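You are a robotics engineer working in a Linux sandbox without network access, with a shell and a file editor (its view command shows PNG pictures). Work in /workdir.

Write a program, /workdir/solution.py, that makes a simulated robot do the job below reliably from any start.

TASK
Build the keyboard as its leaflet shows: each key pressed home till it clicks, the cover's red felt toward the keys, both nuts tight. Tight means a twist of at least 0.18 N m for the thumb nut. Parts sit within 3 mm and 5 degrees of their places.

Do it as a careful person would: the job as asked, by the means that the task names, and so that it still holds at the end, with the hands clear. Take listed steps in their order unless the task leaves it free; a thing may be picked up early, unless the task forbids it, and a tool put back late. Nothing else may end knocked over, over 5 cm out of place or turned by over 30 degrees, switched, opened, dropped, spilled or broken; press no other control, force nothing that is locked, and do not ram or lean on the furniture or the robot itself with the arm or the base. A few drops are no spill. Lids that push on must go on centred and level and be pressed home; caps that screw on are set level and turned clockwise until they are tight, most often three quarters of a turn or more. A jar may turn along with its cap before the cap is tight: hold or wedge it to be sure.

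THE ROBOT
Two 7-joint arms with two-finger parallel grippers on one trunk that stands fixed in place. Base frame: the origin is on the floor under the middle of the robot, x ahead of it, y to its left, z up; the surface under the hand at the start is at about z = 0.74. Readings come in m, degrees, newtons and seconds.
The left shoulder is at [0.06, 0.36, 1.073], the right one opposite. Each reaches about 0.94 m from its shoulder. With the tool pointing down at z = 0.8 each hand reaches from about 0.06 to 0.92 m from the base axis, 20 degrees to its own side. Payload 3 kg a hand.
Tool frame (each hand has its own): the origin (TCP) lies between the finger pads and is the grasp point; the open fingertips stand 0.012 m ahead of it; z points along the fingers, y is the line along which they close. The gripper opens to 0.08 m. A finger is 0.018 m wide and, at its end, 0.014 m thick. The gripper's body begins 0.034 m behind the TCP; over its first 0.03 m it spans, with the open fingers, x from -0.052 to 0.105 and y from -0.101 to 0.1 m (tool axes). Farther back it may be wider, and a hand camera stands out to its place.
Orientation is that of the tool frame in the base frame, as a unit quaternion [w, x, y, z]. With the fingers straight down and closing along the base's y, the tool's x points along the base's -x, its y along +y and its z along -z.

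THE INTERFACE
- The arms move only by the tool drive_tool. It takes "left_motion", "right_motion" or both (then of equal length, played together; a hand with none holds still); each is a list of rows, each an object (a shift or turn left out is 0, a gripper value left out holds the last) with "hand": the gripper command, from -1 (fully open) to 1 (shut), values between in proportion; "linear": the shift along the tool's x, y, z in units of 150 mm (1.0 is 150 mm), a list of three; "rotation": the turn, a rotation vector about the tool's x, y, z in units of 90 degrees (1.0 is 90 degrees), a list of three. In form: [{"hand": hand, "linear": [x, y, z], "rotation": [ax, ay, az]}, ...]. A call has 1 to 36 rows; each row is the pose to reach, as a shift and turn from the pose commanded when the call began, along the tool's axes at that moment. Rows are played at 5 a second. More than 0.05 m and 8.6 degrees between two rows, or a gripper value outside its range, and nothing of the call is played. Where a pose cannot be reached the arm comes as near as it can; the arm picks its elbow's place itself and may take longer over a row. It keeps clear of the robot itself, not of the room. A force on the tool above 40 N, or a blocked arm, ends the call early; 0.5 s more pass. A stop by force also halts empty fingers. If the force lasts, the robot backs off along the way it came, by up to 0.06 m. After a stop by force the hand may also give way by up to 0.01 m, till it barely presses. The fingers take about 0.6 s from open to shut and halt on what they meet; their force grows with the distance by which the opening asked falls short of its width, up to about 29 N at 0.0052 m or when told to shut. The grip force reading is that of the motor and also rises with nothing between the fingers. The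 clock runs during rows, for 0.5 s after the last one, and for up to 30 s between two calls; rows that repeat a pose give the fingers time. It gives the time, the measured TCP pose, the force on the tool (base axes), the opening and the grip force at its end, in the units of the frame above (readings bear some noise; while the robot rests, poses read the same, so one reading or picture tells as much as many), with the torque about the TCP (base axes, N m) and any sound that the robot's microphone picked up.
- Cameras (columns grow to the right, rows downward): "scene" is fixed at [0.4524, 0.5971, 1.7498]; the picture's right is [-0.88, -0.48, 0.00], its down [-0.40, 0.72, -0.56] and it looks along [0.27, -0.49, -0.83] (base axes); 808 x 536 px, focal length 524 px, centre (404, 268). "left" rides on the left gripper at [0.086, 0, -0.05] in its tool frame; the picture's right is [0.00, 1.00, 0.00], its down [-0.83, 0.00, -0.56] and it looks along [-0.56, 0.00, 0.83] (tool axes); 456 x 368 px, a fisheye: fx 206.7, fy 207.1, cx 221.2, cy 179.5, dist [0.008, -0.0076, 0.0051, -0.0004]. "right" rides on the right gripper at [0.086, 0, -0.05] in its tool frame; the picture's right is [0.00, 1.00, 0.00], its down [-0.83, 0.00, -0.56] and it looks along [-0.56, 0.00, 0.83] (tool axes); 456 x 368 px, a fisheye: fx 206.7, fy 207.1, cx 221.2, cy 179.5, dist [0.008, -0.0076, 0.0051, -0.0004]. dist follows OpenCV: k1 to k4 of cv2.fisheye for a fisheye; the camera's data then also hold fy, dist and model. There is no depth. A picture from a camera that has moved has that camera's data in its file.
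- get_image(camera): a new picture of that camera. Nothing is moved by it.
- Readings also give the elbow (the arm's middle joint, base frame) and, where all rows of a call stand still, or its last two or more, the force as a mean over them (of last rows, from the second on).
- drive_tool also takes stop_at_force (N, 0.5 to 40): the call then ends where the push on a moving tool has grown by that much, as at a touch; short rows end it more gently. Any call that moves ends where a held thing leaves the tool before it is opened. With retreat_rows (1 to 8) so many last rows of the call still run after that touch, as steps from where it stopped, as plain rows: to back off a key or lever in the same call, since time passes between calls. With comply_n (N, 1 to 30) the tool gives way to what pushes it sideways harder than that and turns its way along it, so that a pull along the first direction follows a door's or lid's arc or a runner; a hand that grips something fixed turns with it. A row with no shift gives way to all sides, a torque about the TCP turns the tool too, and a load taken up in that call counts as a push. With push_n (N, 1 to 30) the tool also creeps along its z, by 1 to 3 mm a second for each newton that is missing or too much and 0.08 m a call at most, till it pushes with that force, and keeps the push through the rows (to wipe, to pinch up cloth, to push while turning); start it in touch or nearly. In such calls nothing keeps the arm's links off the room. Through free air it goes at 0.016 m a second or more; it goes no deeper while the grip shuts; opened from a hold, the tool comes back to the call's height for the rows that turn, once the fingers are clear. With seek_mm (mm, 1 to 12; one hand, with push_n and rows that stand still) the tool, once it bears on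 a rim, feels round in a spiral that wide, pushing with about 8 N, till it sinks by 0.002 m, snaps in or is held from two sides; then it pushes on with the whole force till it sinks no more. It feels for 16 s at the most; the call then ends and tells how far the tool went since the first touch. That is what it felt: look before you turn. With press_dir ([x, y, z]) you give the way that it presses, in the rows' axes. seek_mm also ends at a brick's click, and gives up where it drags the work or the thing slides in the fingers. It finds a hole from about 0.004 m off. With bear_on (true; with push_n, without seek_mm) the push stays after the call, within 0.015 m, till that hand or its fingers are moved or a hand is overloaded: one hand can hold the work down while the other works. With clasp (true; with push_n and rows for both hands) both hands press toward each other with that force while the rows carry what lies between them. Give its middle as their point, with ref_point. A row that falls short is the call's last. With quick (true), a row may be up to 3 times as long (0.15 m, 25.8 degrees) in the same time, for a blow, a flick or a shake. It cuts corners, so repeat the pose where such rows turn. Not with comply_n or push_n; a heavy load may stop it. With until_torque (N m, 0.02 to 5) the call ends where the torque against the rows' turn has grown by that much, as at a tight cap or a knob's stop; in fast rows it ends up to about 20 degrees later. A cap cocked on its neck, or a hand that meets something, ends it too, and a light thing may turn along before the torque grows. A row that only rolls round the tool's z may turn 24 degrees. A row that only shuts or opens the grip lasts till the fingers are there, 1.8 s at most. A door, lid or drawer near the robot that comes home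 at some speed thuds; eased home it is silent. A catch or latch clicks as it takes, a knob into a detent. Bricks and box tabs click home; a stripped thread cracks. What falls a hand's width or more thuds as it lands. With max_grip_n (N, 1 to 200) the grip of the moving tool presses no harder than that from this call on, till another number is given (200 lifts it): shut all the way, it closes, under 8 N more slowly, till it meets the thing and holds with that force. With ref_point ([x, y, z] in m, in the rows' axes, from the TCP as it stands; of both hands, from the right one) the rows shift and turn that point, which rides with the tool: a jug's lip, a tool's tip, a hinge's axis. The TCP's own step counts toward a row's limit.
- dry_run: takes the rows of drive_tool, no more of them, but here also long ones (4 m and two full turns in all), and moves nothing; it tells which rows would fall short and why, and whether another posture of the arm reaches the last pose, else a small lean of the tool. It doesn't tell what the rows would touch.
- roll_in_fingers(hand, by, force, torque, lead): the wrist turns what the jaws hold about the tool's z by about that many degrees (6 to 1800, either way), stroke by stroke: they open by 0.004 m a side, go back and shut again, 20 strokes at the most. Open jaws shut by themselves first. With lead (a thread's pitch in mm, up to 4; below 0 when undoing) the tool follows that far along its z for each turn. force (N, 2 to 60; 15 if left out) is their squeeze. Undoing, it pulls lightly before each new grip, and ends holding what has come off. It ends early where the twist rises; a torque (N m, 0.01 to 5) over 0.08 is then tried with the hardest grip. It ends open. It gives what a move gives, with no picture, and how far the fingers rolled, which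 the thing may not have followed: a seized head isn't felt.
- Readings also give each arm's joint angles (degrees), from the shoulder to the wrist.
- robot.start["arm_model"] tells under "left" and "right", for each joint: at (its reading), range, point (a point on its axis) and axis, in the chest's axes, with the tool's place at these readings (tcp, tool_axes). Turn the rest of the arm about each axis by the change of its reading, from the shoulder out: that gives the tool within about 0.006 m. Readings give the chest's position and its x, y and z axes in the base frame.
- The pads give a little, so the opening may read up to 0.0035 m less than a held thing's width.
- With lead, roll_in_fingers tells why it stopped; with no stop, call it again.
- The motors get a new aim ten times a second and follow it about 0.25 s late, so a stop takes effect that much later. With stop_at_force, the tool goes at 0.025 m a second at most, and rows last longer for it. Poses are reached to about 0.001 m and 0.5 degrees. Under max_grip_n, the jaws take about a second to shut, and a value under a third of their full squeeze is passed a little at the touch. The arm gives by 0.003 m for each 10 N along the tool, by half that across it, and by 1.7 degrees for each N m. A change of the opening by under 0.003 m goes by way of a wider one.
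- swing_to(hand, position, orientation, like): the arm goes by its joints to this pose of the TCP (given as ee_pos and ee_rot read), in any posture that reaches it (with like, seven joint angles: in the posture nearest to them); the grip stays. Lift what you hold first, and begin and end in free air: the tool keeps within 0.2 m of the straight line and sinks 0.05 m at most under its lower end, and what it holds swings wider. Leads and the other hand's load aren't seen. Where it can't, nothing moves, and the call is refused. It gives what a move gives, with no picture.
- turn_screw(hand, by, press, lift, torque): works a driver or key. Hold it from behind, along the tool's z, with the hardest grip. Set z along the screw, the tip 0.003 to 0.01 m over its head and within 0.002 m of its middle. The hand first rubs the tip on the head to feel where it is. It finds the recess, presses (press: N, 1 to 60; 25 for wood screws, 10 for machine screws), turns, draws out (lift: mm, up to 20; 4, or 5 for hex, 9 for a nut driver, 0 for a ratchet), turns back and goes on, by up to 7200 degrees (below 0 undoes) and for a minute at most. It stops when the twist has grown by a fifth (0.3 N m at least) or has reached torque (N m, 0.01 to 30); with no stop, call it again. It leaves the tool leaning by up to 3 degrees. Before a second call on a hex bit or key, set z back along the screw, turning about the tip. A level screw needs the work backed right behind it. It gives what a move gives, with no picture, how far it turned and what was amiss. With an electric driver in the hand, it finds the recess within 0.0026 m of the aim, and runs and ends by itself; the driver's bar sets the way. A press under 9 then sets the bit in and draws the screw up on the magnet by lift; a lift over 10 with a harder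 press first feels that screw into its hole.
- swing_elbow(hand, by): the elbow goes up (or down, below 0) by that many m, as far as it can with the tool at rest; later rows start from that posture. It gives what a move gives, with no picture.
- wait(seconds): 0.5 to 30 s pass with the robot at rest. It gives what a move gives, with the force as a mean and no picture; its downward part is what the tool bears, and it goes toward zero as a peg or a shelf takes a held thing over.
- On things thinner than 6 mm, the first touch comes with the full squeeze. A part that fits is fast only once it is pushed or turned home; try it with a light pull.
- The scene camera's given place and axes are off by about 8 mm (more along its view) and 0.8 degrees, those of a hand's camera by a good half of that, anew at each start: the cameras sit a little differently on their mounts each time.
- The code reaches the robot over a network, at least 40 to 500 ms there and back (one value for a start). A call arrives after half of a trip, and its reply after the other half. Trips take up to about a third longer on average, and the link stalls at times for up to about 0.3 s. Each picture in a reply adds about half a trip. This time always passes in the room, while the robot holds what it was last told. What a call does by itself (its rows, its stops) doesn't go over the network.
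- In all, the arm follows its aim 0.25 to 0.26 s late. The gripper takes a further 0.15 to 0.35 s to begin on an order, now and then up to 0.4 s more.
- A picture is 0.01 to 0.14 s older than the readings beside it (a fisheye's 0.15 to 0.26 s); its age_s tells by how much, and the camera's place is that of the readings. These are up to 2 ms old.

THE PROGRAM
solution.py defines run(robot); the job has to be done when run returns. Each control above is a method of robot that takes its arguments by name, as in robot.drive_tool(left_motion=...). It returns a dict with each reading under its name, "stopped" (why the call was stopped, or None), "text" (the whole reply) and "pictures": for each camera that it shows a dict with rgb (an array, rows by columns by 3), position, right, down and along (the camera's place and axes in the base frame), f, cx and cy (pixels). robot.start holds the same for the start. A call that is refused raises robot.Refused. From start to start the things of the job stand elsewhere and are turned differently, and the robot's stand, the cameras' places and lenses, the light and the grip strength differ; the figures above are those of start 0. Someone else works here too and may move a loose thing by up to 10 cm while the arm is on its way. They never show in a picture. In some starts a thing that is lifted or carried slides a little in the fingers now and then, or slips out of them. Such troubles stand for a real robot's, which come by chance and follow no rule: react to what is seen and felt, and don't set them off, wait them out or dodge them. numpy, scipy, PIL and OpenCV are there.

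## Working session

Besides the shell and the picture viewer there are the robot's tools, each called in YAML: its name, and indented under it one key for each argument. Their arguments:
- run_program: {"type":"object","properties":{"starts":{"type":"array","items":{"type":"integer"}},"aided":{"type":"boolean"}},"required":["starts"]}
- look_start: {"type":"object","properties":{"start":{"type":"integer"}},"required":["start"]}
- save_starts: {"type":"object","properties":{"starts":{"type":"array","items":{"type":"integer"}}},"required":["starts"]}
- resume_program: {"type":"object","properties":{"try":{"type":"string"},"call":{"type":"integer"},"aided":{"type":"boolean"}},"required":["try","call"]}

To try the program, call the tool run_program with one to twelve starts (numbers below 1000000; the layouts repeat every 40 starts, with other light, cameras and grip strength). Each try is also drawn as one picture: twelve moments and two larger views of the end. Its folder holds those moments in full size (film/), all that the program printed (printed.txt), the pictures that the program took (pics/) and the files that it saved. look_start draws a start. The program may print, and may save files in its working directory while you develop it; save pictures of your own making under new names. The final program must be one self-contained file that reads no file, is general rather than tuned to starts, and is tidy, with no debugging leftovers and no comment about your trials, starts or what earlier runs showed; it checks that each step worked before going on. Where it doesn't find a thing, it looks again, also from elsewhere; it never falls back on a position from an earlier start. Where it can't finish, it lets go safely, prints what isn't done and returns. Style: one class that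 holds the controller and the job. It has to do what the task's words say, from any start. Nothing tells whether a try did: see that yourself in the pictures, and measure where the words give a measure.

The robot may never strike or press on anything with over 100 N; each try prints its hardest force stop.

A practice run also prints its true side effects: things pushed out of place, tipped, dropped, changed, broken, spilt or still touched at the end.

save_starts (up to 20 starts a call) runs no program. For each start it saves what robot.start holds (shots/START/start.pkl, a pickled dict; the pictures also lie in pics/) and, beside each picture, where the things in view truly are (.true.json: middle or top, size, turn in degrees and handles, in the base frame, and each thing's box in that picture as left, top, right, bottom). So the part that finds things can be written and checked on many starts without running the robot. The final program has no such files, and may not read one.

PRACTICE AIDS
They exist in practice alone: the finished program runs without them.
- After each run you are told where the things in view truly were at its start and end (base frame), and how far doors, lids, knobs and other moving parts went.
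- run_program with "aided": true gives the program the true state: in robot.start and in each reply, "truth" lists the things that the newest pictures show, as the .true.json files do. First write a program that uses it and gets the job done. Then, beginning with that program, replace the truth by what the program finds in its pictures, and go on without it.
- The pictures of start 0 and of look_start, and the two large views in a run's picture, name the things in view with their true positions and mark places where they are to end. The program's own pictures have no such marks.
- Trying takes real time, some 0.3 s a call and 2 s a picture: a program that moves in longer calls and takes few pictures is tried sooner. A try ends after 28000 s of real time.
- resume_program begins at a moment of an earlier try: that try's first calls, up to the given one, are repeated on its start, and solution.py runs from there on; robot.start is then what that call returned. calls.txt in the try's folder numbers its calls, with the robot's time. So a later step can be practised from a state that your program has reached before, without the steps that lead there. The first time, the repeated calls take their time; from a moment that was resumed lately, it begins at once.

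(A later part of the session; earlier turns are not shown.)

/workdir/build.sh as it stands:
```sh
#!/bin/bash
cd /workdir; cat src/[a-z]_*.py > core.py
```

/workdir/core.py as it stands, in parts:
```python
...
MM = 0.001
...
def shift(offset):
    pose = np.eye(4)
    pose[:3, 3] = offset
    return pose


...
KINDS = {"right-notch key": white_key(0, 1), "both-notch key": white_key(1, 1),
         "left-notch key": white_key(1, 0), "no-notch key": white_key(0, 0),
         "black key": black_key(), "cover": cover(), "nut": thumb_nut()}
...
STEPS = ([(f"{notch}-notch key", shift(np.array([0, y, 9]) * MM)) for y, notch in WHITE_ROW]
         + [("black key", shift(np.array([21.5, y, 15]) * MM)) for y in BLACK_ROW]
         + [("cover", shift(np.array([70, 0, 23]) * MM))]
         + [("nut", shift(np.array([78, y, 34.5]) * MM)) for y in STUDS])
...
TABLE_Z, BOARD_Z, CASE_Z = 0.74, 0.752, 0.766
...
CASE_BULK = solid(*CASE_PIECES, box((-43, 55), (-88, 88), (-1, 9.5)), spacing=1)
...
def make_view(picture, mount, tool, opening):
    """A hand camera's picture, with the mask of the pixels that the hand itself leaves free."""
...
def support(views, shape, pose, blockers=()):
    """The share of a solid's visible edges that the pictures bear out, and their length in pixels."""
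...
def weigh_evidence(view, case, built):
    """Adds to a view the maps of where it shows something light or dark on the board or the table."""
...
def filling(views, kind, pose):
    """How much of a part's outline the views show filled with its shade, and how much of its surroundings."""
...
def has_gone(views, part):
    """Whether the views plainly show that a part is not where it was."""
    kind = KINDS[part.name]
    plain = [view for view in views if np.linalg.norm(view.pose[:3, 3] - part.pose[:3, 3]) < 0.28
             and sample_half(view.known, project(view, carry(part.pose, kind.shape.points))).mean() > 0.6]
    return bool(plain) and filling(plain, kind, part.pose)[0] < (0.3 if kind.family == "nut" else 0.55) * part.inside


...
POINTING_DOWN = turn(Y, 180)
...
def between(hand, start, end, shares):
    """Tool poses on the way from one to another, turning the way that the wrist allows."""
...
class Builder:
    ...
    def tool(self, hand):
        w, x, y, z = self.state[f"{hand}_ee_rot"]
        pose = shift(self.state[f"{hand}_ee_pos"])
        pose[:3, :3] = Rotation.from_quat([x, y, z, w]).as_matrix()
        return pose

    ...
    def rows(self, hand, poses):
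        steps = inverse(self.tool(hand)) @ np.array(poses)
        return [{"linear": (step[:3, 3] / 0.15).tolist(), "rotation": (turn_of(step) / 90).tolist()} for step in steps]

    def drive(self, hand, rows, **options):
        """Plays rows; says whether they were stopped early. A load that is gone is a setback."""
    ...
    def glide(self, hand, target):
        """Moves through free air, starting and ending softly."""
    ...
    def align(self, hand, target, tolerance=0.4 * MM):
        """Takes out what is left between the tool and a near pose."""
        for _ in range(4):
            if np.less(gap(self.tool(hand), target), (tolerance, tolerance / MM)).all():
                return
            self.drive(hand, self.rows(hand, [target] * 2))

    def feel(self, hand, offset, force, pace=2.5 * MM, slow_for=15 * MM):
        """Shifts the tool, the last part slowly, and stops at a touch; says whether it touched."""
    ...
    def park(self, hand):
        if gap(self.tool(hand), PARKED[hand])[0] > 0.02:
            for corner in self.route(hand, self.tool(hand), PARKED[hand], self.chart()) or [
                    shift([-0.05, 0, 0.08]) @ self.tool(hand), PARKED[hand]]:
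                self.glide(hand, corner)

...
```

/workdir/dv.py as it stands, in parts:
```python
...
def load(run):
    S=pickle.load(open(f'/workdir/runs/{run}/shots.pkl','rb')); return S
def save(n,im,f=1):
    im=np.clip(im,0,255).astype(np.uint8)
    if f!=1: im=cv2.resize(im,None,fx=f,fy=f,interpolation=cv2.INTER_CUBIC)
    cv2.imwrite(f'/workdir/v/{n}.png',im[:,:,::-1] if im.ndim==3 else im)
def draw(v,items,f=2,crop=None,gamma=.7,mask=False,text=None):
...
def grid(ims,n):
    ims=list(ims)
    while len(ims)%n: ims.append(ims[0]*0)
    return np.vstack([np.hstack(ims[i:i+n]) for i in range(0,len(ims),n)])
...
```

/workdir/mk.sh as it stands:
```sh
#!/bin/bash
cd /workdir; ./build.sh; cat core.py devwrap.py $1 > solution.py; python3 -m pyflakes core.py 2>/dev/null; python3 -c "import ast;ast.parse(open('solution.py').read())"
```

```bash
cd /workdir; cat > lg <<'E'
#!/bin/bash
# lg RUN [from_call to_call] [a]: compact log
d=$(ls -d runs/$1* | tail -1); f=${2:-0}; t=${3:-99999}
awk -v f=$f -v t=$t -v a="$4" '{n=substr($2,2)+0} n>=f&&n<=t&&(a!=""||($3!="."&&$3!="picture"&&$3!="found")||/STOP|HEARD/)' $d/log.txt | sed -E "s/ +/ /g; s/\[ /[/g; s/ \]/]/g; s/-0\.([] ])/0\1/g; s/\.([] ])/\1/g; s/stopped in row/row/; s/the force on the tool changed.*/force/; s/\['stop_at_force'\]/sf/; s/\['quick'\]/q/" | cut -c1-${W:-170}
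E
chmod +x lg; ./lg 013 126 215 a | grep -v picture
```

```text
 187.7 #126 fit_held 0.77 [2.5 0 1.4 0 -1.2 0]
 187.7 #126 sight_load = rec | d [-1.5 -1.7 1.2] yaw 0 tilt 1/0 
 187.7 #126 set_down [619.1 267.7 761 0 0 30] [619.1 267.7 761 0 0 30]
 189.8 #127  l 3 q [724.4 283.5 839] yaw 34 lean 8 F [-0.3, -0.6, 0.6] M -0.02 w 9.4 
 192.4 #128  l 10 q [684.8 284.1 839.2] yaw -57 lean 1 F [0.7, 0.3, 0.2] M 0.03 w 9.4 
 195.1 #129  l 10 q [645.8 283.1 839.6] yaw -150 lean 9 F [-0.2, 0.2, -0.3] M 0.0 w 9.4 
 196.3 #130  l 3 q [644.3 283.3 802.4] yaw -150 lean 9 F [-0.4, -0.5, -0.5] M 0.03 w 9.4 
 196.3 #131 fit_held 0.78 [-1.6 0.1 -0.8 0 0.8 0.2]
 196.3 #131 sight_load = rec | d [0.5 0.2 0] yaw 0 tilt 1/1 
 198.1 #132  l 3 q [647.9 282.4 785.6] yaw -150 lean 8 F [0.3, 0.1, 0.3] M 0.02 w 9.4 
 200.4 #133  l 12 sf [648.1 283.8 773.3] yaw -150 lean 8 F [0.2, 0.0, -0.1] M -0.02 w 9.4 STOP row 9 (left hand): force
 201.9 #134  l 1 [] [647.2 283.2 773.1] yaw -150 lean 8 F [-0.3, -0.2, -0.3] M 0.02 w 19.4 
 203.3 #135  l 3 q [646.1 283.7 828.7] yaw -150 lean 8 F [-0.5, -0.4, 0.6] M 0.04 w 19.4 
 203.3 #135 inspect <both-notch key [619.1 267.7 761 0 0 30] sc 0.00 b 0.00 in 0.80 ar 0.00 riv | d [3.1 0.7 -30] yaw 0 tilt 0/1>
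 205.0 #137  l 4 q [579.3 190.9 860.4] yaw -165 lean 0 F [0.0, -0.1, -0.5] M -0.02 w 19.4 
 206.4 #138  l 1 [] [579.5 191.3 860.3] yaw -165 lean 0 F [-0.4, -0.3, -0.3] M 0.0 w 79.9 
 209.8 #141  l 11 q [625.8 256.9 858.2] yaw -60 lean 0 F [-0.3, 0.7, 0.4] M 0.0 w 79.9 
 209.8 #142 inspect = None <both-notch key [618.3 267.8 761.2 0 0 29.9] sc 1.01 b 0.79 in 0.72 ar 0.00 riv no0.61 le0.79 ri0.77 | d [-0.7 0.8 0.2] yaw -0 tilt 0/0> 
 209.8 #143 choose_move = <move left [614.9 265.8 777.1] yaw 30 lean 0 op 26 tw 0 n 1 cost 1.5 -> [656.5 86.6 791.2] yaw 0 lean 0> 
 209.8 #143 pick <both-notch key [618.3 267.8 761.2 0 0 29.9] sc 1.01 b 0.79 in 0.72 ar 0.00 riv no0.61 le0.79 ri0.77 | d [-0.7 0.8 0.2] yaw -0 tilt 0/0> <move left [614.
 214.5 #144  l 9 q [614.9 266.7 832] yaw 30 lean 0 F [-0.1, -0.7, 0.8] M -0.01 w 79.9 
 214.5 #145 confirm = [0.4 -0.3 0 0 0 0.1] 
 217.0 #146  l 1 [] [614.8 266.7 832] yaw 30 lean 0 F [0.2, 0.3, 0.7] M -0.02 w 25.8 
 218.0 #147  l 2 [] [614.5 265.1 832.1] yaw 30 lean 0 F [0.4, 0.0, 0.5] M 0.04 w 25.8 
 221.8 #148  l 16 sf [614.5 265.5 777.8] yaw 30 lean 0 F [-0.2, 0.4, 0.9] M -0.01 w 25.8 
 222.8 #149  l 2 [] [615.4 266.4 776.8] yaw 30 lean 0 F [-0.3, -0.6, -0.6] M 0.0 w 25.8 
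 223.8 #150  l 2 [] [615.1 264.2 778.1] yaw 30 lean 0 F [0.9, 1.1, -0.7] M 0.03 w 25.8 
 224.8 #151  l 2 [] [614.6 265 777] yaw 30 lean 1 F [-0.7, 0.3, 0.0] M 0.0 w 25.8 
 226.0 #152  l 1 ['max_grip_n'] [614.7 265.1 777.1] yaw 30 lean 1 F [-0.5, 0.5, -0.6] M 0.0 w 8.6 
 227.2 #153  l 3 q [615.3 265 831.8] yaw 30 lean 1 F [-0.1, 0.1, 0.1] M -0.03 w 8.6 
 227.2 #154 fit_held 0.69 [0.2 0 1 0 0 -0.1]
 227.2 #154 sight_load = rec | d [-0.2 0.3 0.8] yaw 0 tilt 1/1 
 227.2 #154 lower_in [0 58.8 9 0 0 0]
 229.4 #155  l 3 q [615.3 265.2 840.2] yaw 30 lean 1 F [0.0, 0.5, -0.5] M 0.0 w 8.6 
 231.1 #156  l 5 q [652.1 85.9 842.5] yaw -0 lean 1 F [0.5, 0.0, -0.1] M 0.01 w 8.6 
 232.3 #157  l 3 q [658.9 86.5 812.3] yaw 1 lean 0 F [-0.7, 0.0, 0.1] M -0.02 w 8.6 
 232.3 #158 fit_held 0.78 [-0.4 -0.1 0.3 0 0.1 0.3]
 232.3 #158 sight_load = rec | d [-0.3 0.5 0.7] yaw 1 tilt 0/0 
 232.3 #158 sight_seat = None [0.1 0.2 0.5 0 -0.1 0] 
 232.3 #158 SETBACK in lower_in: the both-notch key sits too deep in the fingers
 232.3 #158 recover the both-notch key sits too deep in the fingers
 232.3 #158 put_aside 
 232.3 #158 set_down [619.1 267.7 761 0 0 30] [619.1 267.7 761 0 0 30]
 235.0 #159  l 3 q [659.3 86.6 840.5] yaw 1 lean 0 F [-0.6, -0.1, 0.3] M -0.02 w 8.6 
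 236.8 #160  l 5 q [619.2 268.5 837.6] yaw 29 lean 0 F [0.5, -0.4, 0.5] M 0.01 w 8.6 
 238.0 #161  l 3 q [614 264.8 806.7] yaw 30 lean 0 F [0.0, 0.0, -0.5] M -0.01 w 8.6 
 238.0 #162 fit_held 0.72 [0.6 0 -0.2 0 -0.1 -0.1]
 238.0 #162 sight_load = rec | d [-0.1 -0.1 0.9] yaw -0 tilt 0/0 
 239.9 #163  l 3 q [614.9 265.6 788.2] yaw 30 lean 0 F [0.1, 0.3, 1.2] M 0.0 w 8.6 
 242.3 #164  l 12 sf [615.2 265.7 777.1] yaw 30 lean 0 F [0.0, 0.8, 0.1] M 0.0 w 8.6 STOP row 9 (left hand): force
 243.5 #165  l 1 [] [615.2 265.6 777] yaw 30 lean 0 F [0.7, 0.9, 0.5] M 0.0 w 19.0 
 244.8 #166  l 3 q [615.1 268.2 833.3] yaw 30 lean 0 F [0.0, -0.2, 0.8] M -0.02 w 19.0 
 244.8 #166 look_for_missing 
 244.8 #166 inspect <both-notch key [619.1 267.7 761 0 0 30] sc 0.00 b 0.00 in 0.80 ar 0.00 riv | d [1.1 0.7 -30] yaw 0 tilt 0/0>
 246.6 #168  l 4 q [703 266.4 861.3] yaw 45 lean 0 F [-0.4, -0.4, -0.6] M 0.01 w 19.0 
 247.9 #169  l 1 [] [703.2 266.1 861.6] yaw 45 lean 0 F [-0.6, 0.8, 0.6] M 0.02 w 80.0 
 251.3 #172  l 11 q [627.5 254.3 858.1] yaw -60 lean 0 F [-0.4, -0.5, 0.9] M -0.02 w 80.0 
 251.3 #173 inspect = None <both-notch key [619.7 267.3 760.8 0 0 30] sc 1.02 b 0.80 in 0.76 ar 0.00 riv no0.65 le0.84 ri0.79 | d [0.7 -0.7 -0.2] yaw -0 tilt 0/0> cpu 2
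 251.3 #174 choose_move = <move left [616.2 265.3 776.7] yaw 30 lean 0 op 26 tw 0 n 1 cost 1.5 -> [656 86.8 791.3] yaw 0 lean 0> 
 251.3 #174 pick <both-notch key [619.7 267.3 760.8 0 0 30] sc 1.02 b 0.80 in 0.76 ar 0.00 riv no0.65 le0.84 ri0.79 | d [0.7 -0.7 -0.2] yaw -0 tilt 0/0> <move left [616.2
 256.2 #175  l 9 q [615.4 263.6 830.1] yaw 30 lean 0 F [1.0, -0.4, -0.6] M 0.01 w 80.0 
 256.2 #176 confirm = [0 0.5 -0.2 0 0 -0.1] 
 258.3 #177  l 1 [] [615.5 263.6 830.2] yaw 30 lean 0 F [-1.0, -0.9, -0.2] M 0.02 w 25.4 
 259.3 #178  l 2 [] [615.4 265.4 831.2] yaw 30 lean 0 F [0.9, -0.4, -0.5] M 0.02 w 25.4 
 260.3 #179  l 2 [] [616.2 266.4 832.1] yaw 30 lean 0 F [0.0, -0.4, -0.6] M 0.0 w 25.4 
 261.3 #180  l 2 [] [616 266.5 831.2] yaw 30 lean 0 F [0.7, 0.4, 0.0] M 0.01 w 25.4 
 262.3 #181  l 2 [] [617.2 265.1 831.4] yaw 30 lean 0 F [0.1, 0.1, -0.2] M 0.05 w 25.4 
 266.1 #182  l 16 sf [618.1 264.4 776.6] yaw 30 lean 0 F [1.3, -1.0, 0.2] M 0.03 w 25.4 
 267.1 #183  l 2 [] [615.9 265.2 776.6] yaw 30 lean 0 F [-0.1, -0.5, -0.7] M 0.01 w 25.4 
 268.3 #184  l 1 ['max_grip_n'] [616 265.5 776.7] yaw 30 lean 0 F [-0.4, 0.1, -0.5] M -0.01 w 8.8 
 269.5 #185  l 3 q [615.7 265.6 832.5] yaw 30 lean 0 F [0.5, -0.9, -1.1] M -0.04 w 8.8 
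 269.5 #186 fit_held 0.69 [-0.4 -0.1 0.7 0 0.2 0.1]
 269.5 #186 sight_load = rec | d [-0.1 0.3 0.4] yaw -0 tilt 0/0 
 269.5 #186 lower_in [0 58.8 9 0 0 0]
 271.6 #187  l 3 q [615.9 265.7 839] yaw 30 lean 0 F [-0.4, 0.1, -0.7] M 0.0 w 8.8 
 273.3 #188  l 5 q [657.2 86.2 839.9] yaw 0 lean 0 F [-0.6, -0.5, -1.3] M 0.0 w 8.8 
 274.5 #189  l 3 q [656.4 87.1 813.7] yaw 0 lean 0 F [-0.8, -0.7, -1.1] M 0.01 w 8.8 
 274.5 #190 fit_held 0.77 [-0.7 0.1 0.4 0 0.4 -0.3]
 274.5 #190 sight_load = rec | d [-0.7 0.1 0.9] yaw 0 tilt 0/1 
 274.5 #190 sight_seat = None [0.1 0.4 0.5 0 -0.1 0] 
 276.6 #191  l 2 [] [657.2 87.7 814.6] yaw 0 lean 1 F [-0.4, -0.7, 0.9] M 0.03 w 8.8 
 277.7 #192  l 2 [] [656.7 86.1 815] yaw 0 lean 1 F [0.0, 0.6, 0.0] M 0.01 w 8.8 
 278.7 #193  l 2 [] [657 87.6 813.8] yaw 0 lean 1 F [-0.9, -0.5, 0.1] M 0.01 w 8.8 
 279.7 #194  l 2 [] [656.2 87 813.8] yaw 1 lean 1 F [-0.7, 0.4, -0.1] M -0.01 w 8.8 
 281.5 #195  l 6 sf [656.2 87.1 803.1] yaw 1 lean 1 F [0.0, -0.4, 0.1] M 0.02 w 8.8 
 282.5 #196  l 2 [] [657.4 87.6 802] yaw 0 lean 1 F [-0.6, -0.1, -0.3] M -0.01 w 8.8 
 283.5 #197  l 2 [] [657.3 87.7 802.1] yaw 0 lean 1 F [0.1, -0.4, -0.3] M 0.02 w 8.8 
 284.5 #198  l 2 [] [657.2 87.1 802.2] yaw 0 lean 1 F [0.4, 0.2, -0.6] M -0.02 w 8.8 
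 286.2 #199  l 5 sf [657 86.2 798.2] yaw 0 lean 1 F [0.2, 0.9, 0.1] M -0.02 w 8.8 
 287.7 #200  l 1 [] [656.9 86.2 798.2] yaw 0 lean 1 F [0.6, -0.5, 0.4] M -0.01 w 16.0 
 288.9 #201  l 3 q [657.3 85.1 816.3] yaw 0 lean 1 F [-0.5, 0.5, -0.3] M -0.01 w 16.0 
 288.9 #201 press both-notch key [0 58.8 9 0 0 0]
 290.3 #202  l 1 [] [657.3 85 816.3] yaw 0 lean 1 F [-0.2, 0.0, -0.1] M 0.0 w 0.0 
 291.7 #203  l 3 q [660 84.1 810.5] yaw 0 lean 0 F [-0.3, 0.7, 0.6] M 0.0 w 0.0 
 294.3 #204  l 11 sf [658.7 84.1 796.6] yaw 0 lean 0 F [-0.9, 0.1, 0.7] M -0.01 w 0.0 HEARD snap STOP row 10 (left hand): force
 295.5 #205  l 3 q [657.3 83.3 825] yaw 0 lean 0 F [-0.4, -0.2, -0.5] M 0.01 w 0.0 
 295.5 #205 press = -0.0003 
 295.5 #205 do_step left-notch key [0 35.2 9 0 0 0]
 295.5 #205 inspect <left-notch key [750.7 226.8 761.1 0 0 -2.9] sc 0.98 b 0.74 in 0.78 ar 0.00 riv no0.81 bo0.84 ri0.93 | d [0.7 -0.2 0.1] yaw 0 tilt 0/0>
 298.0 #207  l 8 q [753.9 242.4 858.6] yaw 75 lean 0 F [0.4, 0.2, -0.2] M 0.01 w 0.0 
 299.4 #208  l 1 [] [753.9 242.3 858.6] yaw 75 lean 0 F [0.0, 0.0, 0.4] M 0.04 w 80.1 
 302.5 #211  l 9 q [754.3 226.1 859.1] yaw -8 lean 0 F [-0.4, 0.8, -0.3] M -0.02 w 80.1 
 304.9 #212  l 9 q [751.1 213.4 859.1] yaw -90 lean 0 F [0.0, 0.1, -0.2] M 0.03 w 80.1 
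 304.9 #213 SETBACK in inspect: a both-notch key has been moved
 304.9 #213 recover a both-notch key has been moved
 304.9 #213 look_for_missing 
 309.2 #215  l 8 q [794.9 383.2 928.7] yaw -15 lean 0 F [1.2, 0.0, 0.3] M 0.0 w 80.1 
```

```bash
cd /workdir; cat dv.py; cat > sh.py <<'E'
import pickle,glob,cv2,numpy as np
from dv import *
def shots(run):
    d=sorted(glob.glob(f'runs/{run}*'))[-1]; f=open(d+'/shots.pkl','rb'); out=[]
    while True:
        try: s=pickle.load(f)
        except EOFError: break
        out.append(s)
    return out
def view_of(s,weigh=False):
    p=dict(s['pic']); p['rgb']=cv2.imdecode(p['rgb'],1)
    v=make_view(p,s['mounts'][s['hand']],s['tool'],s['width']); v.raw=p['rgb']
    if weigh: weigh_evidence(v,s['bench'],[(CASE_BULK,s['case'])]+[(KINDS[n].shape,s['case']@t) for n,t in STEPS[:s['seated']]])
    return v
E
```

```text
from core import *
import pickle,json,glob,time,sys
np.set_printoptions(precision=2,suppress=True,linewidth=160)
def tool_of(st,h):
    q=st[h+'_ee_rot']; T=shift(st[h+'_ee_pos']); T[:3,:3]=Rotation.from_quat([*q[1:],q[0]]).as_matrix(); return T
def mount_of(d): return shift(d[:3])@turn(np.degrees(d[3:6]))
def mk(s,mount=None):
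    h,st,pic=s[:3]; v=make_view(pic,np.eye(4) if mount is None else mount[h],tool_of(st,h),st[h+'_width']); v.hand=h; v.truth=s[3]; v.tag=s[4]; return v
def load(run):
    S=pickle.load(open(f'/workdir/runs/{run}/shots.pkl','rb')); return S
def save(n,im,f=1):
    im=np.clip(im,0,255).astype(np.uint8)
    if f!=1: im=cv2.resize(im,None,fx=f,fy=f,interpolation=cv2.INTER_CUBIC)
    cv2.imwrite(f'/workdir/v/{n}.png',im[:,:,::-1] if im.ndim==3 else im)
def draw(v,items,f=2,crop=None,gamma=.7,mask=False,text=None):
    im=255*(np.clip(v.rgb,0,255)/255)**gamma
    if mask: im=im*(0.6+0.4*cv2.resize(v.free,im.shape[1::-1]))[...,None]
    im=np.clip(cv2.resize(im,None,fx=f,fy=f,interpolation=cv2.INTER_CUBIC),0,255).astype(np.uint8)
    for k,(shape,pose,*bl) in enumerate(items):
        e=visible_edges(v,shape,pose,*bl)
        for u in project(v,e.points)*f+(f-1)/2: cv2.circle(im,(int(round(u[0])),int(round(u[1]))),1 if f>2 else 0,[(255,0,0),(0,255,255),(255,255,0),(255,0,255)][k%4],-1)
    if crop is not None:
        c,r=crop; u=(project(v,c)*f).astype(int); r=int(r*f); u=np.clip(u,0,np.array(im.shape[1::-1])); im=cv2.copyMakeBorder(im,r,r,r,r,0)[u[1]:u[1]+2*r,u[0]:u[0]+2*r].copy()
    if text: cv2.putText(im,text,(3,14),0,.45,(255,255,0))
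    return im
def grid(ims,n):
    ims=list(ims)
    while len(ims)%n: ims.append(ims[0]*0)
    return np.vstack([np.hstack(ims[i:i+n]) for i in range(0,len(ims),n)])
def pv(T): return np.round(np.r_[T[:3,3]*1000,turn_of(T)],2)
def edge_report(shape,pairs,minlen=3):
    """pairs: (view,pose,blockers); least-squares displacement of each straight model edge"""
    key=lambda p,a:(tuple(np.round(np.abs(a),2)),tuple(np.round((p-a*(p@a))*1000,1)))
    acc={}
    for v,pose,*bl in pairs:
        e=visible_edges(v,shape,pose,*bl)
        if not len(e.points): continue
        off,s=contrast(v,e,2.5); b=s.argmax(1); P=carry(inverse(pose),e.points); A=e.along@pose[:3,:3]; M=e.across@pose[:3,:3]
        for i in range(len(P)):
            if 0<b[i]<len(off)-1: acc.setdefault(key(P[i],A[i]),[]).append((*M[i],off[b[i]]*e.pixel[i],s[i,b[i]]**2/e.pixel[i]**2,e.pixel[i],s[i,b[i]]))
    for k,r in sorted(acc.items()):
        r=np.array(r)
        if len(r)<minlen: continue
        x=np.zeros(3)
        for _ in range(6):
            w=r[:,4]/(1+((r[:,:3]@x-r[:,3])/r[:,5]/.6)**2); H=(r[:,:3].T*w)@r[:,:3]; x=np.linalg.solve(H+np.eye(3)*w.sum()*.01,(r[:,:3].T*w)@r[:,3])
        print(np.array(k[0]),np.array(k[1]),'->',np.round(x*1000,2),len(r),'%.2f'%r[:,6].mean())
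D0,_=pickle.load(open('/workdir/cal0.pkl','rb')); M0={h:mount_of(D0[h]) for h in D0}
def tpose(t):
    return shift(t['centre'])@turn(Z,t['yaw']+90)
LAY=pickle.load(open('/workdir/layouts.pkl','rb'))
def calib(S,n,tags=('case','base'),quiet=False):
    V=[mk(s) for s in S if s[4] in tags]; C=shift([*(LAY[n%40][0]-[.0142,.0213]),CASE_Z]); sight=[]
    for v in V:
        s,T=sight_case(v,C)
        if not quiet: print('  ',v.hand,'%.2f'%s,pv(inverse(C)@T))
        if s>.4: sight.append((v.hand,v.given,inverse(v.pose)@T))
    C,M=solve_mounts(sight,C)
    if not quiet:
        print(n,pv(C),{h:pv(M[h]) for h in M})
        print('   resid',np.array([pv(inverse(C)@g@M[h]@k) for h,g,k in sight]))
    return C,M
def face_report(shape,pairs,keyf=None,sig=1.0,slack=(5,5,5,1,1,1),minw=5,reach=2.5):
    """joint LS of face offsets and per-view poses. pairs: (view,pose,[blockers])"""
    idx={}; rows=[]
    for vi,(v,pose,*bl) in enumerate(pairs):
        e=visible_edges(v,shape,pose,*bl)
        if not len(e.points): continue
        off,s=contrast(v,e,reach); pk=s*(s==ndimage.maximum_filter1d(s,3)); pk[:,[0,-1]]=0; b=(pk*np.exp(-.5*(off/reach)**2)).argmax(1)
        P=carry(inverse(pose),e.points); Mv=e.across@pose[:3,:3]
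        src=np.argmin(np.linalg.norm(shape.points[None]-P[:,None],axis=2),1)
        for i in range(len(P)):
            n1,n2=shape.faces[src[i]]
            if n1@n2>.9999: n2=np.cross(n1,shape.along[src[i]]); n2=n2*np.sign(n2@[1,.9,.8]); pr='p'
            else: pr=''
            B=np.linalg.pinv(np.array([n1,n2])); c=Mv[i]@B; ent=[]
            for n,cc in zip((n1,n2),c):
                k=keyf(P[i],n) if keyf else None
                if k is None: k=pr+str((np.round(n,2)+0).tolist())+' %.1f'%(n@P[i]*1000)
                ent.append((idx.setdefault(k,len(idx)),cc))
            rows.append((vi,ent,np.r_[Mv[i],np.radians(np.cross(P[i],Mv[i]))*1000],e.pixel[i]*1000,off[b[i]],e.weight[i]*pk[i,b[i]]**2))
    K=len(idx); N=K+6*len(pairs); A=np.zeros((len(rows),N)); y=np.array([r[4] for r in rows]); w0=np.array([r[5] for r in rows])
    for j,(vi,ent,J,px,_,_) in enumerate(rows):
        for k,c in ent: A[j,k]+=c/px
        A[j,K+6*vi:K+6*vi+6]=J/px
    Pr=np.diag(np.r_[np.full(K,1/sig**2),np.tile(1/np.array(slack,float)**2,len(pairs))]); x=np.zeros(N)
    for sp in (2,1,.7,.6,.5,.5):
        w=.15*w0/(1+((A@x-y)/sp)**2)**2; H=(A.T*w)@A; x=np.linalg.solve(H+Pr,(A.T*w)@y)
    for k,i in sorted(idx.items()):
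        if H[i,i]>minw: print(f'{k}: {x[i]:+.2f} ({H[i,i]:.0f})',end=' | ')
    print('\nmean pose step',x[K:].reshape(-1,6).mean(0))
def ground_of(C):
    B=assembled([(BOARD,C)])
    return lambda p: np.maximum(top_of(B,p.reshape(-1,3)),TABLE_Z).reshape(p.shape[:-1])
```

```bash
cd /workdir; export OMP_NUM_THREADS=1 OPENBLAS_NUM_THREADS=1; cat > u1.py <<'E'
from sh import *
S={s['n']:s for s in shots('013')}
ims=[]
for n in (209,213):
    s=S[n]; v=view_of(s,True)
    for p in s['loose']:
        if has_gone([v],p): print(n,p.name,pv(p.pose),p.inside,filling([v],KINDS[p.name],p.pose),support([v],KINDS[p.name].shape,p.pose))
    ims.append(draw(v,[(KINDS[p.name].shape,p.pose) for p in s['loose'] if p.name!='nut'],f=1))
    ims.append(cv2.resize(np.dstack([v.evidence['light'],v.known*.4,v.evidence['dark']])*255,None,fx=2,fy=2))
save('a',grid(ims,2))
E
python3 u1.py; ./lg 013 213 240
```

```text
209 both-notch key [750.21 394.63 761.04   0.02  -0.02   3.1 ] 0.7099537243780912 [0.35 0.04] (np.float64(0.5795317231262951), np.float64(257.64664430791726))
 304.9 #213 SETBACK in inspect: a both-notch key has been moved
 304.9 #213 recover a both-notch key has been moved
 304.9 #213 look_for_missing 
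 309.2 #217 choose_move = <move left [746.8 224.3 776.8] yaw -3 lean 0 op 32 tw 0 n 1 cost 1.1 -> [656.1 60.4 791.4] yaw 0 lean 0> 
 309.2 #217 pick <left-notch key [750.9 227.3 760.9 0 0 -2.6] sc 1.01 b 0.76 in 0.85 ar 0.00 riv bo0.83 ri0.96 no0.77 | d [0.9 0.3 -0.1] yaw 0 tilt 0/0> <move left [746.8
 312.8 #219 SETBACK in confirm: a both-notch key has been moved
 312.8 #219 recover a both-notch key has been moved
 312.8 #219 look_for_missing 
 315.4 #223 choose_move = <move left [746.8 224.3 776.8] yaw -3 lean 0 op 32 tw 0 n 1 cost 1.1 -> [656.1 60.4 791.4] yaw 0 lean 0> 
 315.4 #223 pick <left-notch key [750.9 227.3 760.9 0 0 -2.6] sc 1.01 b 0.76 in 0.85 ar 0.00 riv bo0.83 ri0.96 no0.77 | d [0.9 0.3 -0.1] yaw 0 tilt 0/0> <move left [746.8
 318.9 #225 SETBACK in confirm: a both-notch key has been moved
 318.9 #225 recover a both-notch key has been moved
 318.9 #225 look_for_missing 
 321.3 #229 choose_move = <move left [746.8 224.3 776.8] yaw -3 lean 0 op 32 tw 0 n 1 cost 1.1 -> [656.1 60.4 791.4] yaw 0 lean 0> 
 321.3 #229 pick <left-notch key [750.9 227.3 760.9 0 0 -2.6] sc 1.01 b 0.76 in 0.85 ar 0.00 riv bo0.83 ri0.96 no0.77 | d [0.9 0.3 -0.1] yaw 0 tilt 0/0> <move left [746.8
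 324.8 #231 SETBACK in confirm: a both-notch key has been moved
 324.8 #231 recover a both-notch key has been moved
 324.8 #231 look_for_missing 
 327.3 #235 choose_move = <move left [746.8 224.3 776.8] yaw -3 lean 0 op 32 tw 0 n 1 cost 1.1 -> [656.1 60.4 791.4] yaw 0 lean 0> 
 327.3 #235 pick <left-notch key [750.9 227.3 760.9 0 0 -2.6] sc 1.01 b 0.76 in 0.85 ar 0.00 riv bo0.83 ri0.96 no0.77 | d [0.9 0.3 -0.1] yaw 0 tilt 0/0> <move left [746.8
 331.0 #237 SETBACK in confirm: a both-notch key has been moved
 331.0 #237 recover a both-notch key has been moved
 331.0 #237 look_for_missing 
```

View /workdir/v/a.png

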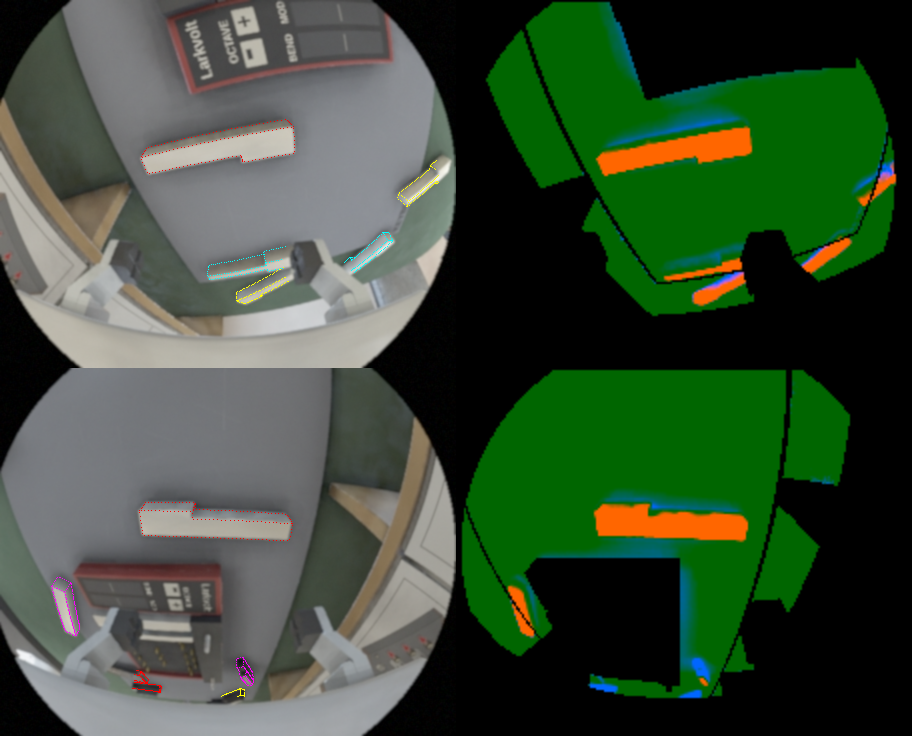

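```bash
cd /workdir; cat > x1.py <<'E'
def DEV(b):
    b.bench=b.case=shift([.66,.028,CASE_Z]); rng=np.random.default_rng(0); h='left'
    b.park('right'); T=shift([.657,.09,.84])@POINTING_DOWN; b.glide(h,T); out=[]
    err=lambda:(b.tool(h)[:3,3]-T[:3,3])*1000
    for gain,n,hold in ((1,1,1),(.6,1,1),(1,4,2),(.6,1,4)):
        for rep in range(5):
            b.glide(h,shift(rng.normal(0,.01,3))@T); b.glide(h,T); e=[err()]
            for k in range(5):
                cur=b.tool(h); tgt=between(h,cur,T,gain*np.linspace(0,1,n+1)[1:]); b.drive(h,b.rows(h,list(tgt)+[tgt[-1]]*hold)); e.append(err())
            out.append(((gain,n,hold),np.array(e)))
    # slow descent: lateral wander
    w=[]
    for rep in range(8):
        b.align(h,T); e0=err(); b.feel(h,-6*MM*Z,4,pace=1.2*MM); w.append(err()-e0+[0,0,6]); b.feel(h,6*MM*Z,4,pace=1.2*MM)
    _pk.dump((out,w),open('al.pkl','wb'))
E
./mk.sh x1.py
```

```text
(no output)
```

run_program:
  starts: [3]
  aided: true

```text
start 3: the program ran to its end; ended at 252 s after 188 calls; force stops 0; side effects: none; picture: runs/014_start3/film.png
truly, at the start (base frame, m): hinge cover middle [0.497, -0.12, 0.757], turned 2.0 degrees; white piano key middle [0.741, 0.492, 0.749], turned 125.0 degrees; white piano key middle [0.487, 0.33, 0.759], turned -84.0 degrees; white piano key middle [0.567, 0.472, 0.757], turned -31.0 degrees; white piano key middle [0.595, 0.227, 0.761], turned -93.0 degrees; white piano key middle [0.75, 0.395, 0.761], turned -87.0 degrees; white piano key middle [0.801, 0.303, 0.761], turned 124.0 degrees; white piano key middle [0.75, 0.227, 0.761], turned -93.0 degrees; white piano key middle [0.523, 0.09, 0.761], turned -23.0 degrees; black piano key middle [0.78, -0.247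, 0.767], turned 144.0 degrees; black piano key middle [0.737, -0.376, 0.755], turned 124.0 degrees; black piano key middle [0.564, -0.215, 0.767], turned 95.0 degrees; black piano key middle [0.796, -0.066, 0.767], turned 19.0 degrees; black piano key middle [0.76, -0.31, 0.767], turned -88.0 degrees; thumb nut middle [0.525, -0.042, 0.758], turned -137.0 degrees; thumb nut middle [0.643, -0.383, 0.746], turned -138.0 degrees
truly, at the end (base frame, m): hinge cover middle [0.497, -0.12, 0.757], turned 2.0 degrees; white piano key middle [0.741, 0.492, 0.749], turned 125.0 degrees; white piano key middle [0.487, 0.33, 0.759], turned -84.0 degrees; white piano key middle [0.567, 0.472, 0.757], turned -31.0 degrees; white piano key middle [0.595, 0.227, 0.761], turned -93.0 degrees; white piano key middle [0.75, 0.395, 0.761], turned -87.0 degrees; white piano key middle [0.801, 0.303, 0.761], turned 124.0 degrees; white piano key middle [0.75, 0.227, 0.761], turned -93.0 degrees; white piano key middle [0.523, 0.09, 0.761], turned -23.0 degrees; black piano key middle [0.78, -0.247, 0.767], turned 144.0 degrees; black piano key middle [0.737, -0.376, 0.755], turned 124.0 degrees; black piano key middle [0.564, -0.215, 0.767], turned 95.0 degrees; black piano key middle [0.796, -0.066, 0.767], turned 19.0 degrees; black piano key middle [0.76, -0.31, 0.767], turned -88.0 degrees; thumb nut middle [0.525, -0.042, 0.758], turned -137.0 degrees; thumb nut middle [0.643, -0.383, 0.746], turned -138.0 degrees
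```

```bash
cd /workdir; python3 - <<'E'
import pickle,numpy as np,glob
np.set_printoptions(precision=2,suppress=True,linewidth=160)
out,w=pickle.load(open(sorted(glob.glob('runs/014*'))[-1]+'/al.pkl','rb'))
for key in dict(out):
    E=np.array([e for k,e in out if k==key]); print(key,'rms per step',np.sqrt((E**2).mean((0,2))))
    a=E[:,:-1].ravel(); b=E[:,1:].ravel(); print('  slope',a@b/(a@a),'resid',np.std(b-a*(a@b)/(a@a)))
print(np.array(w))
E
```

```text
(1, 1, 1) rms per step [0.71 0.45 0.32 0.53 0.63 0.49]
  slope -0.31087151841869765 resid 0.45833607634139295
(0.6, 1, 1) rms per step [0.71 0.42 0.58 0.49 0.63 0.38]
  slope -0.0466531440162267 resid 0.5052382325714689
(1, 4, 2) rms per step [0.65 0.49 0.6  0.67 0.6  0.65]
  slope -0.2800875273522942 resid 0.5674447437790632
(0.6, 1, 4) rms per step [0.85 0.55 0.49 0.44 0.62 0.53]
  slope 0.23776730699528348 resid 0.5077485750132873
[[ 0.1 -0.3 -0.2]
 [ 0.7 -0.7 -0.3]
 [ 0.2  0.3  0.3]
 [ 0.   0.6 -0.8]
 [ 0.7 -0.9 -1.1]
 [-0.7 -0.6  0.4]
 [ 0.   1.2 -0.3]
 [ 0.3  1.3  0.7]]
```

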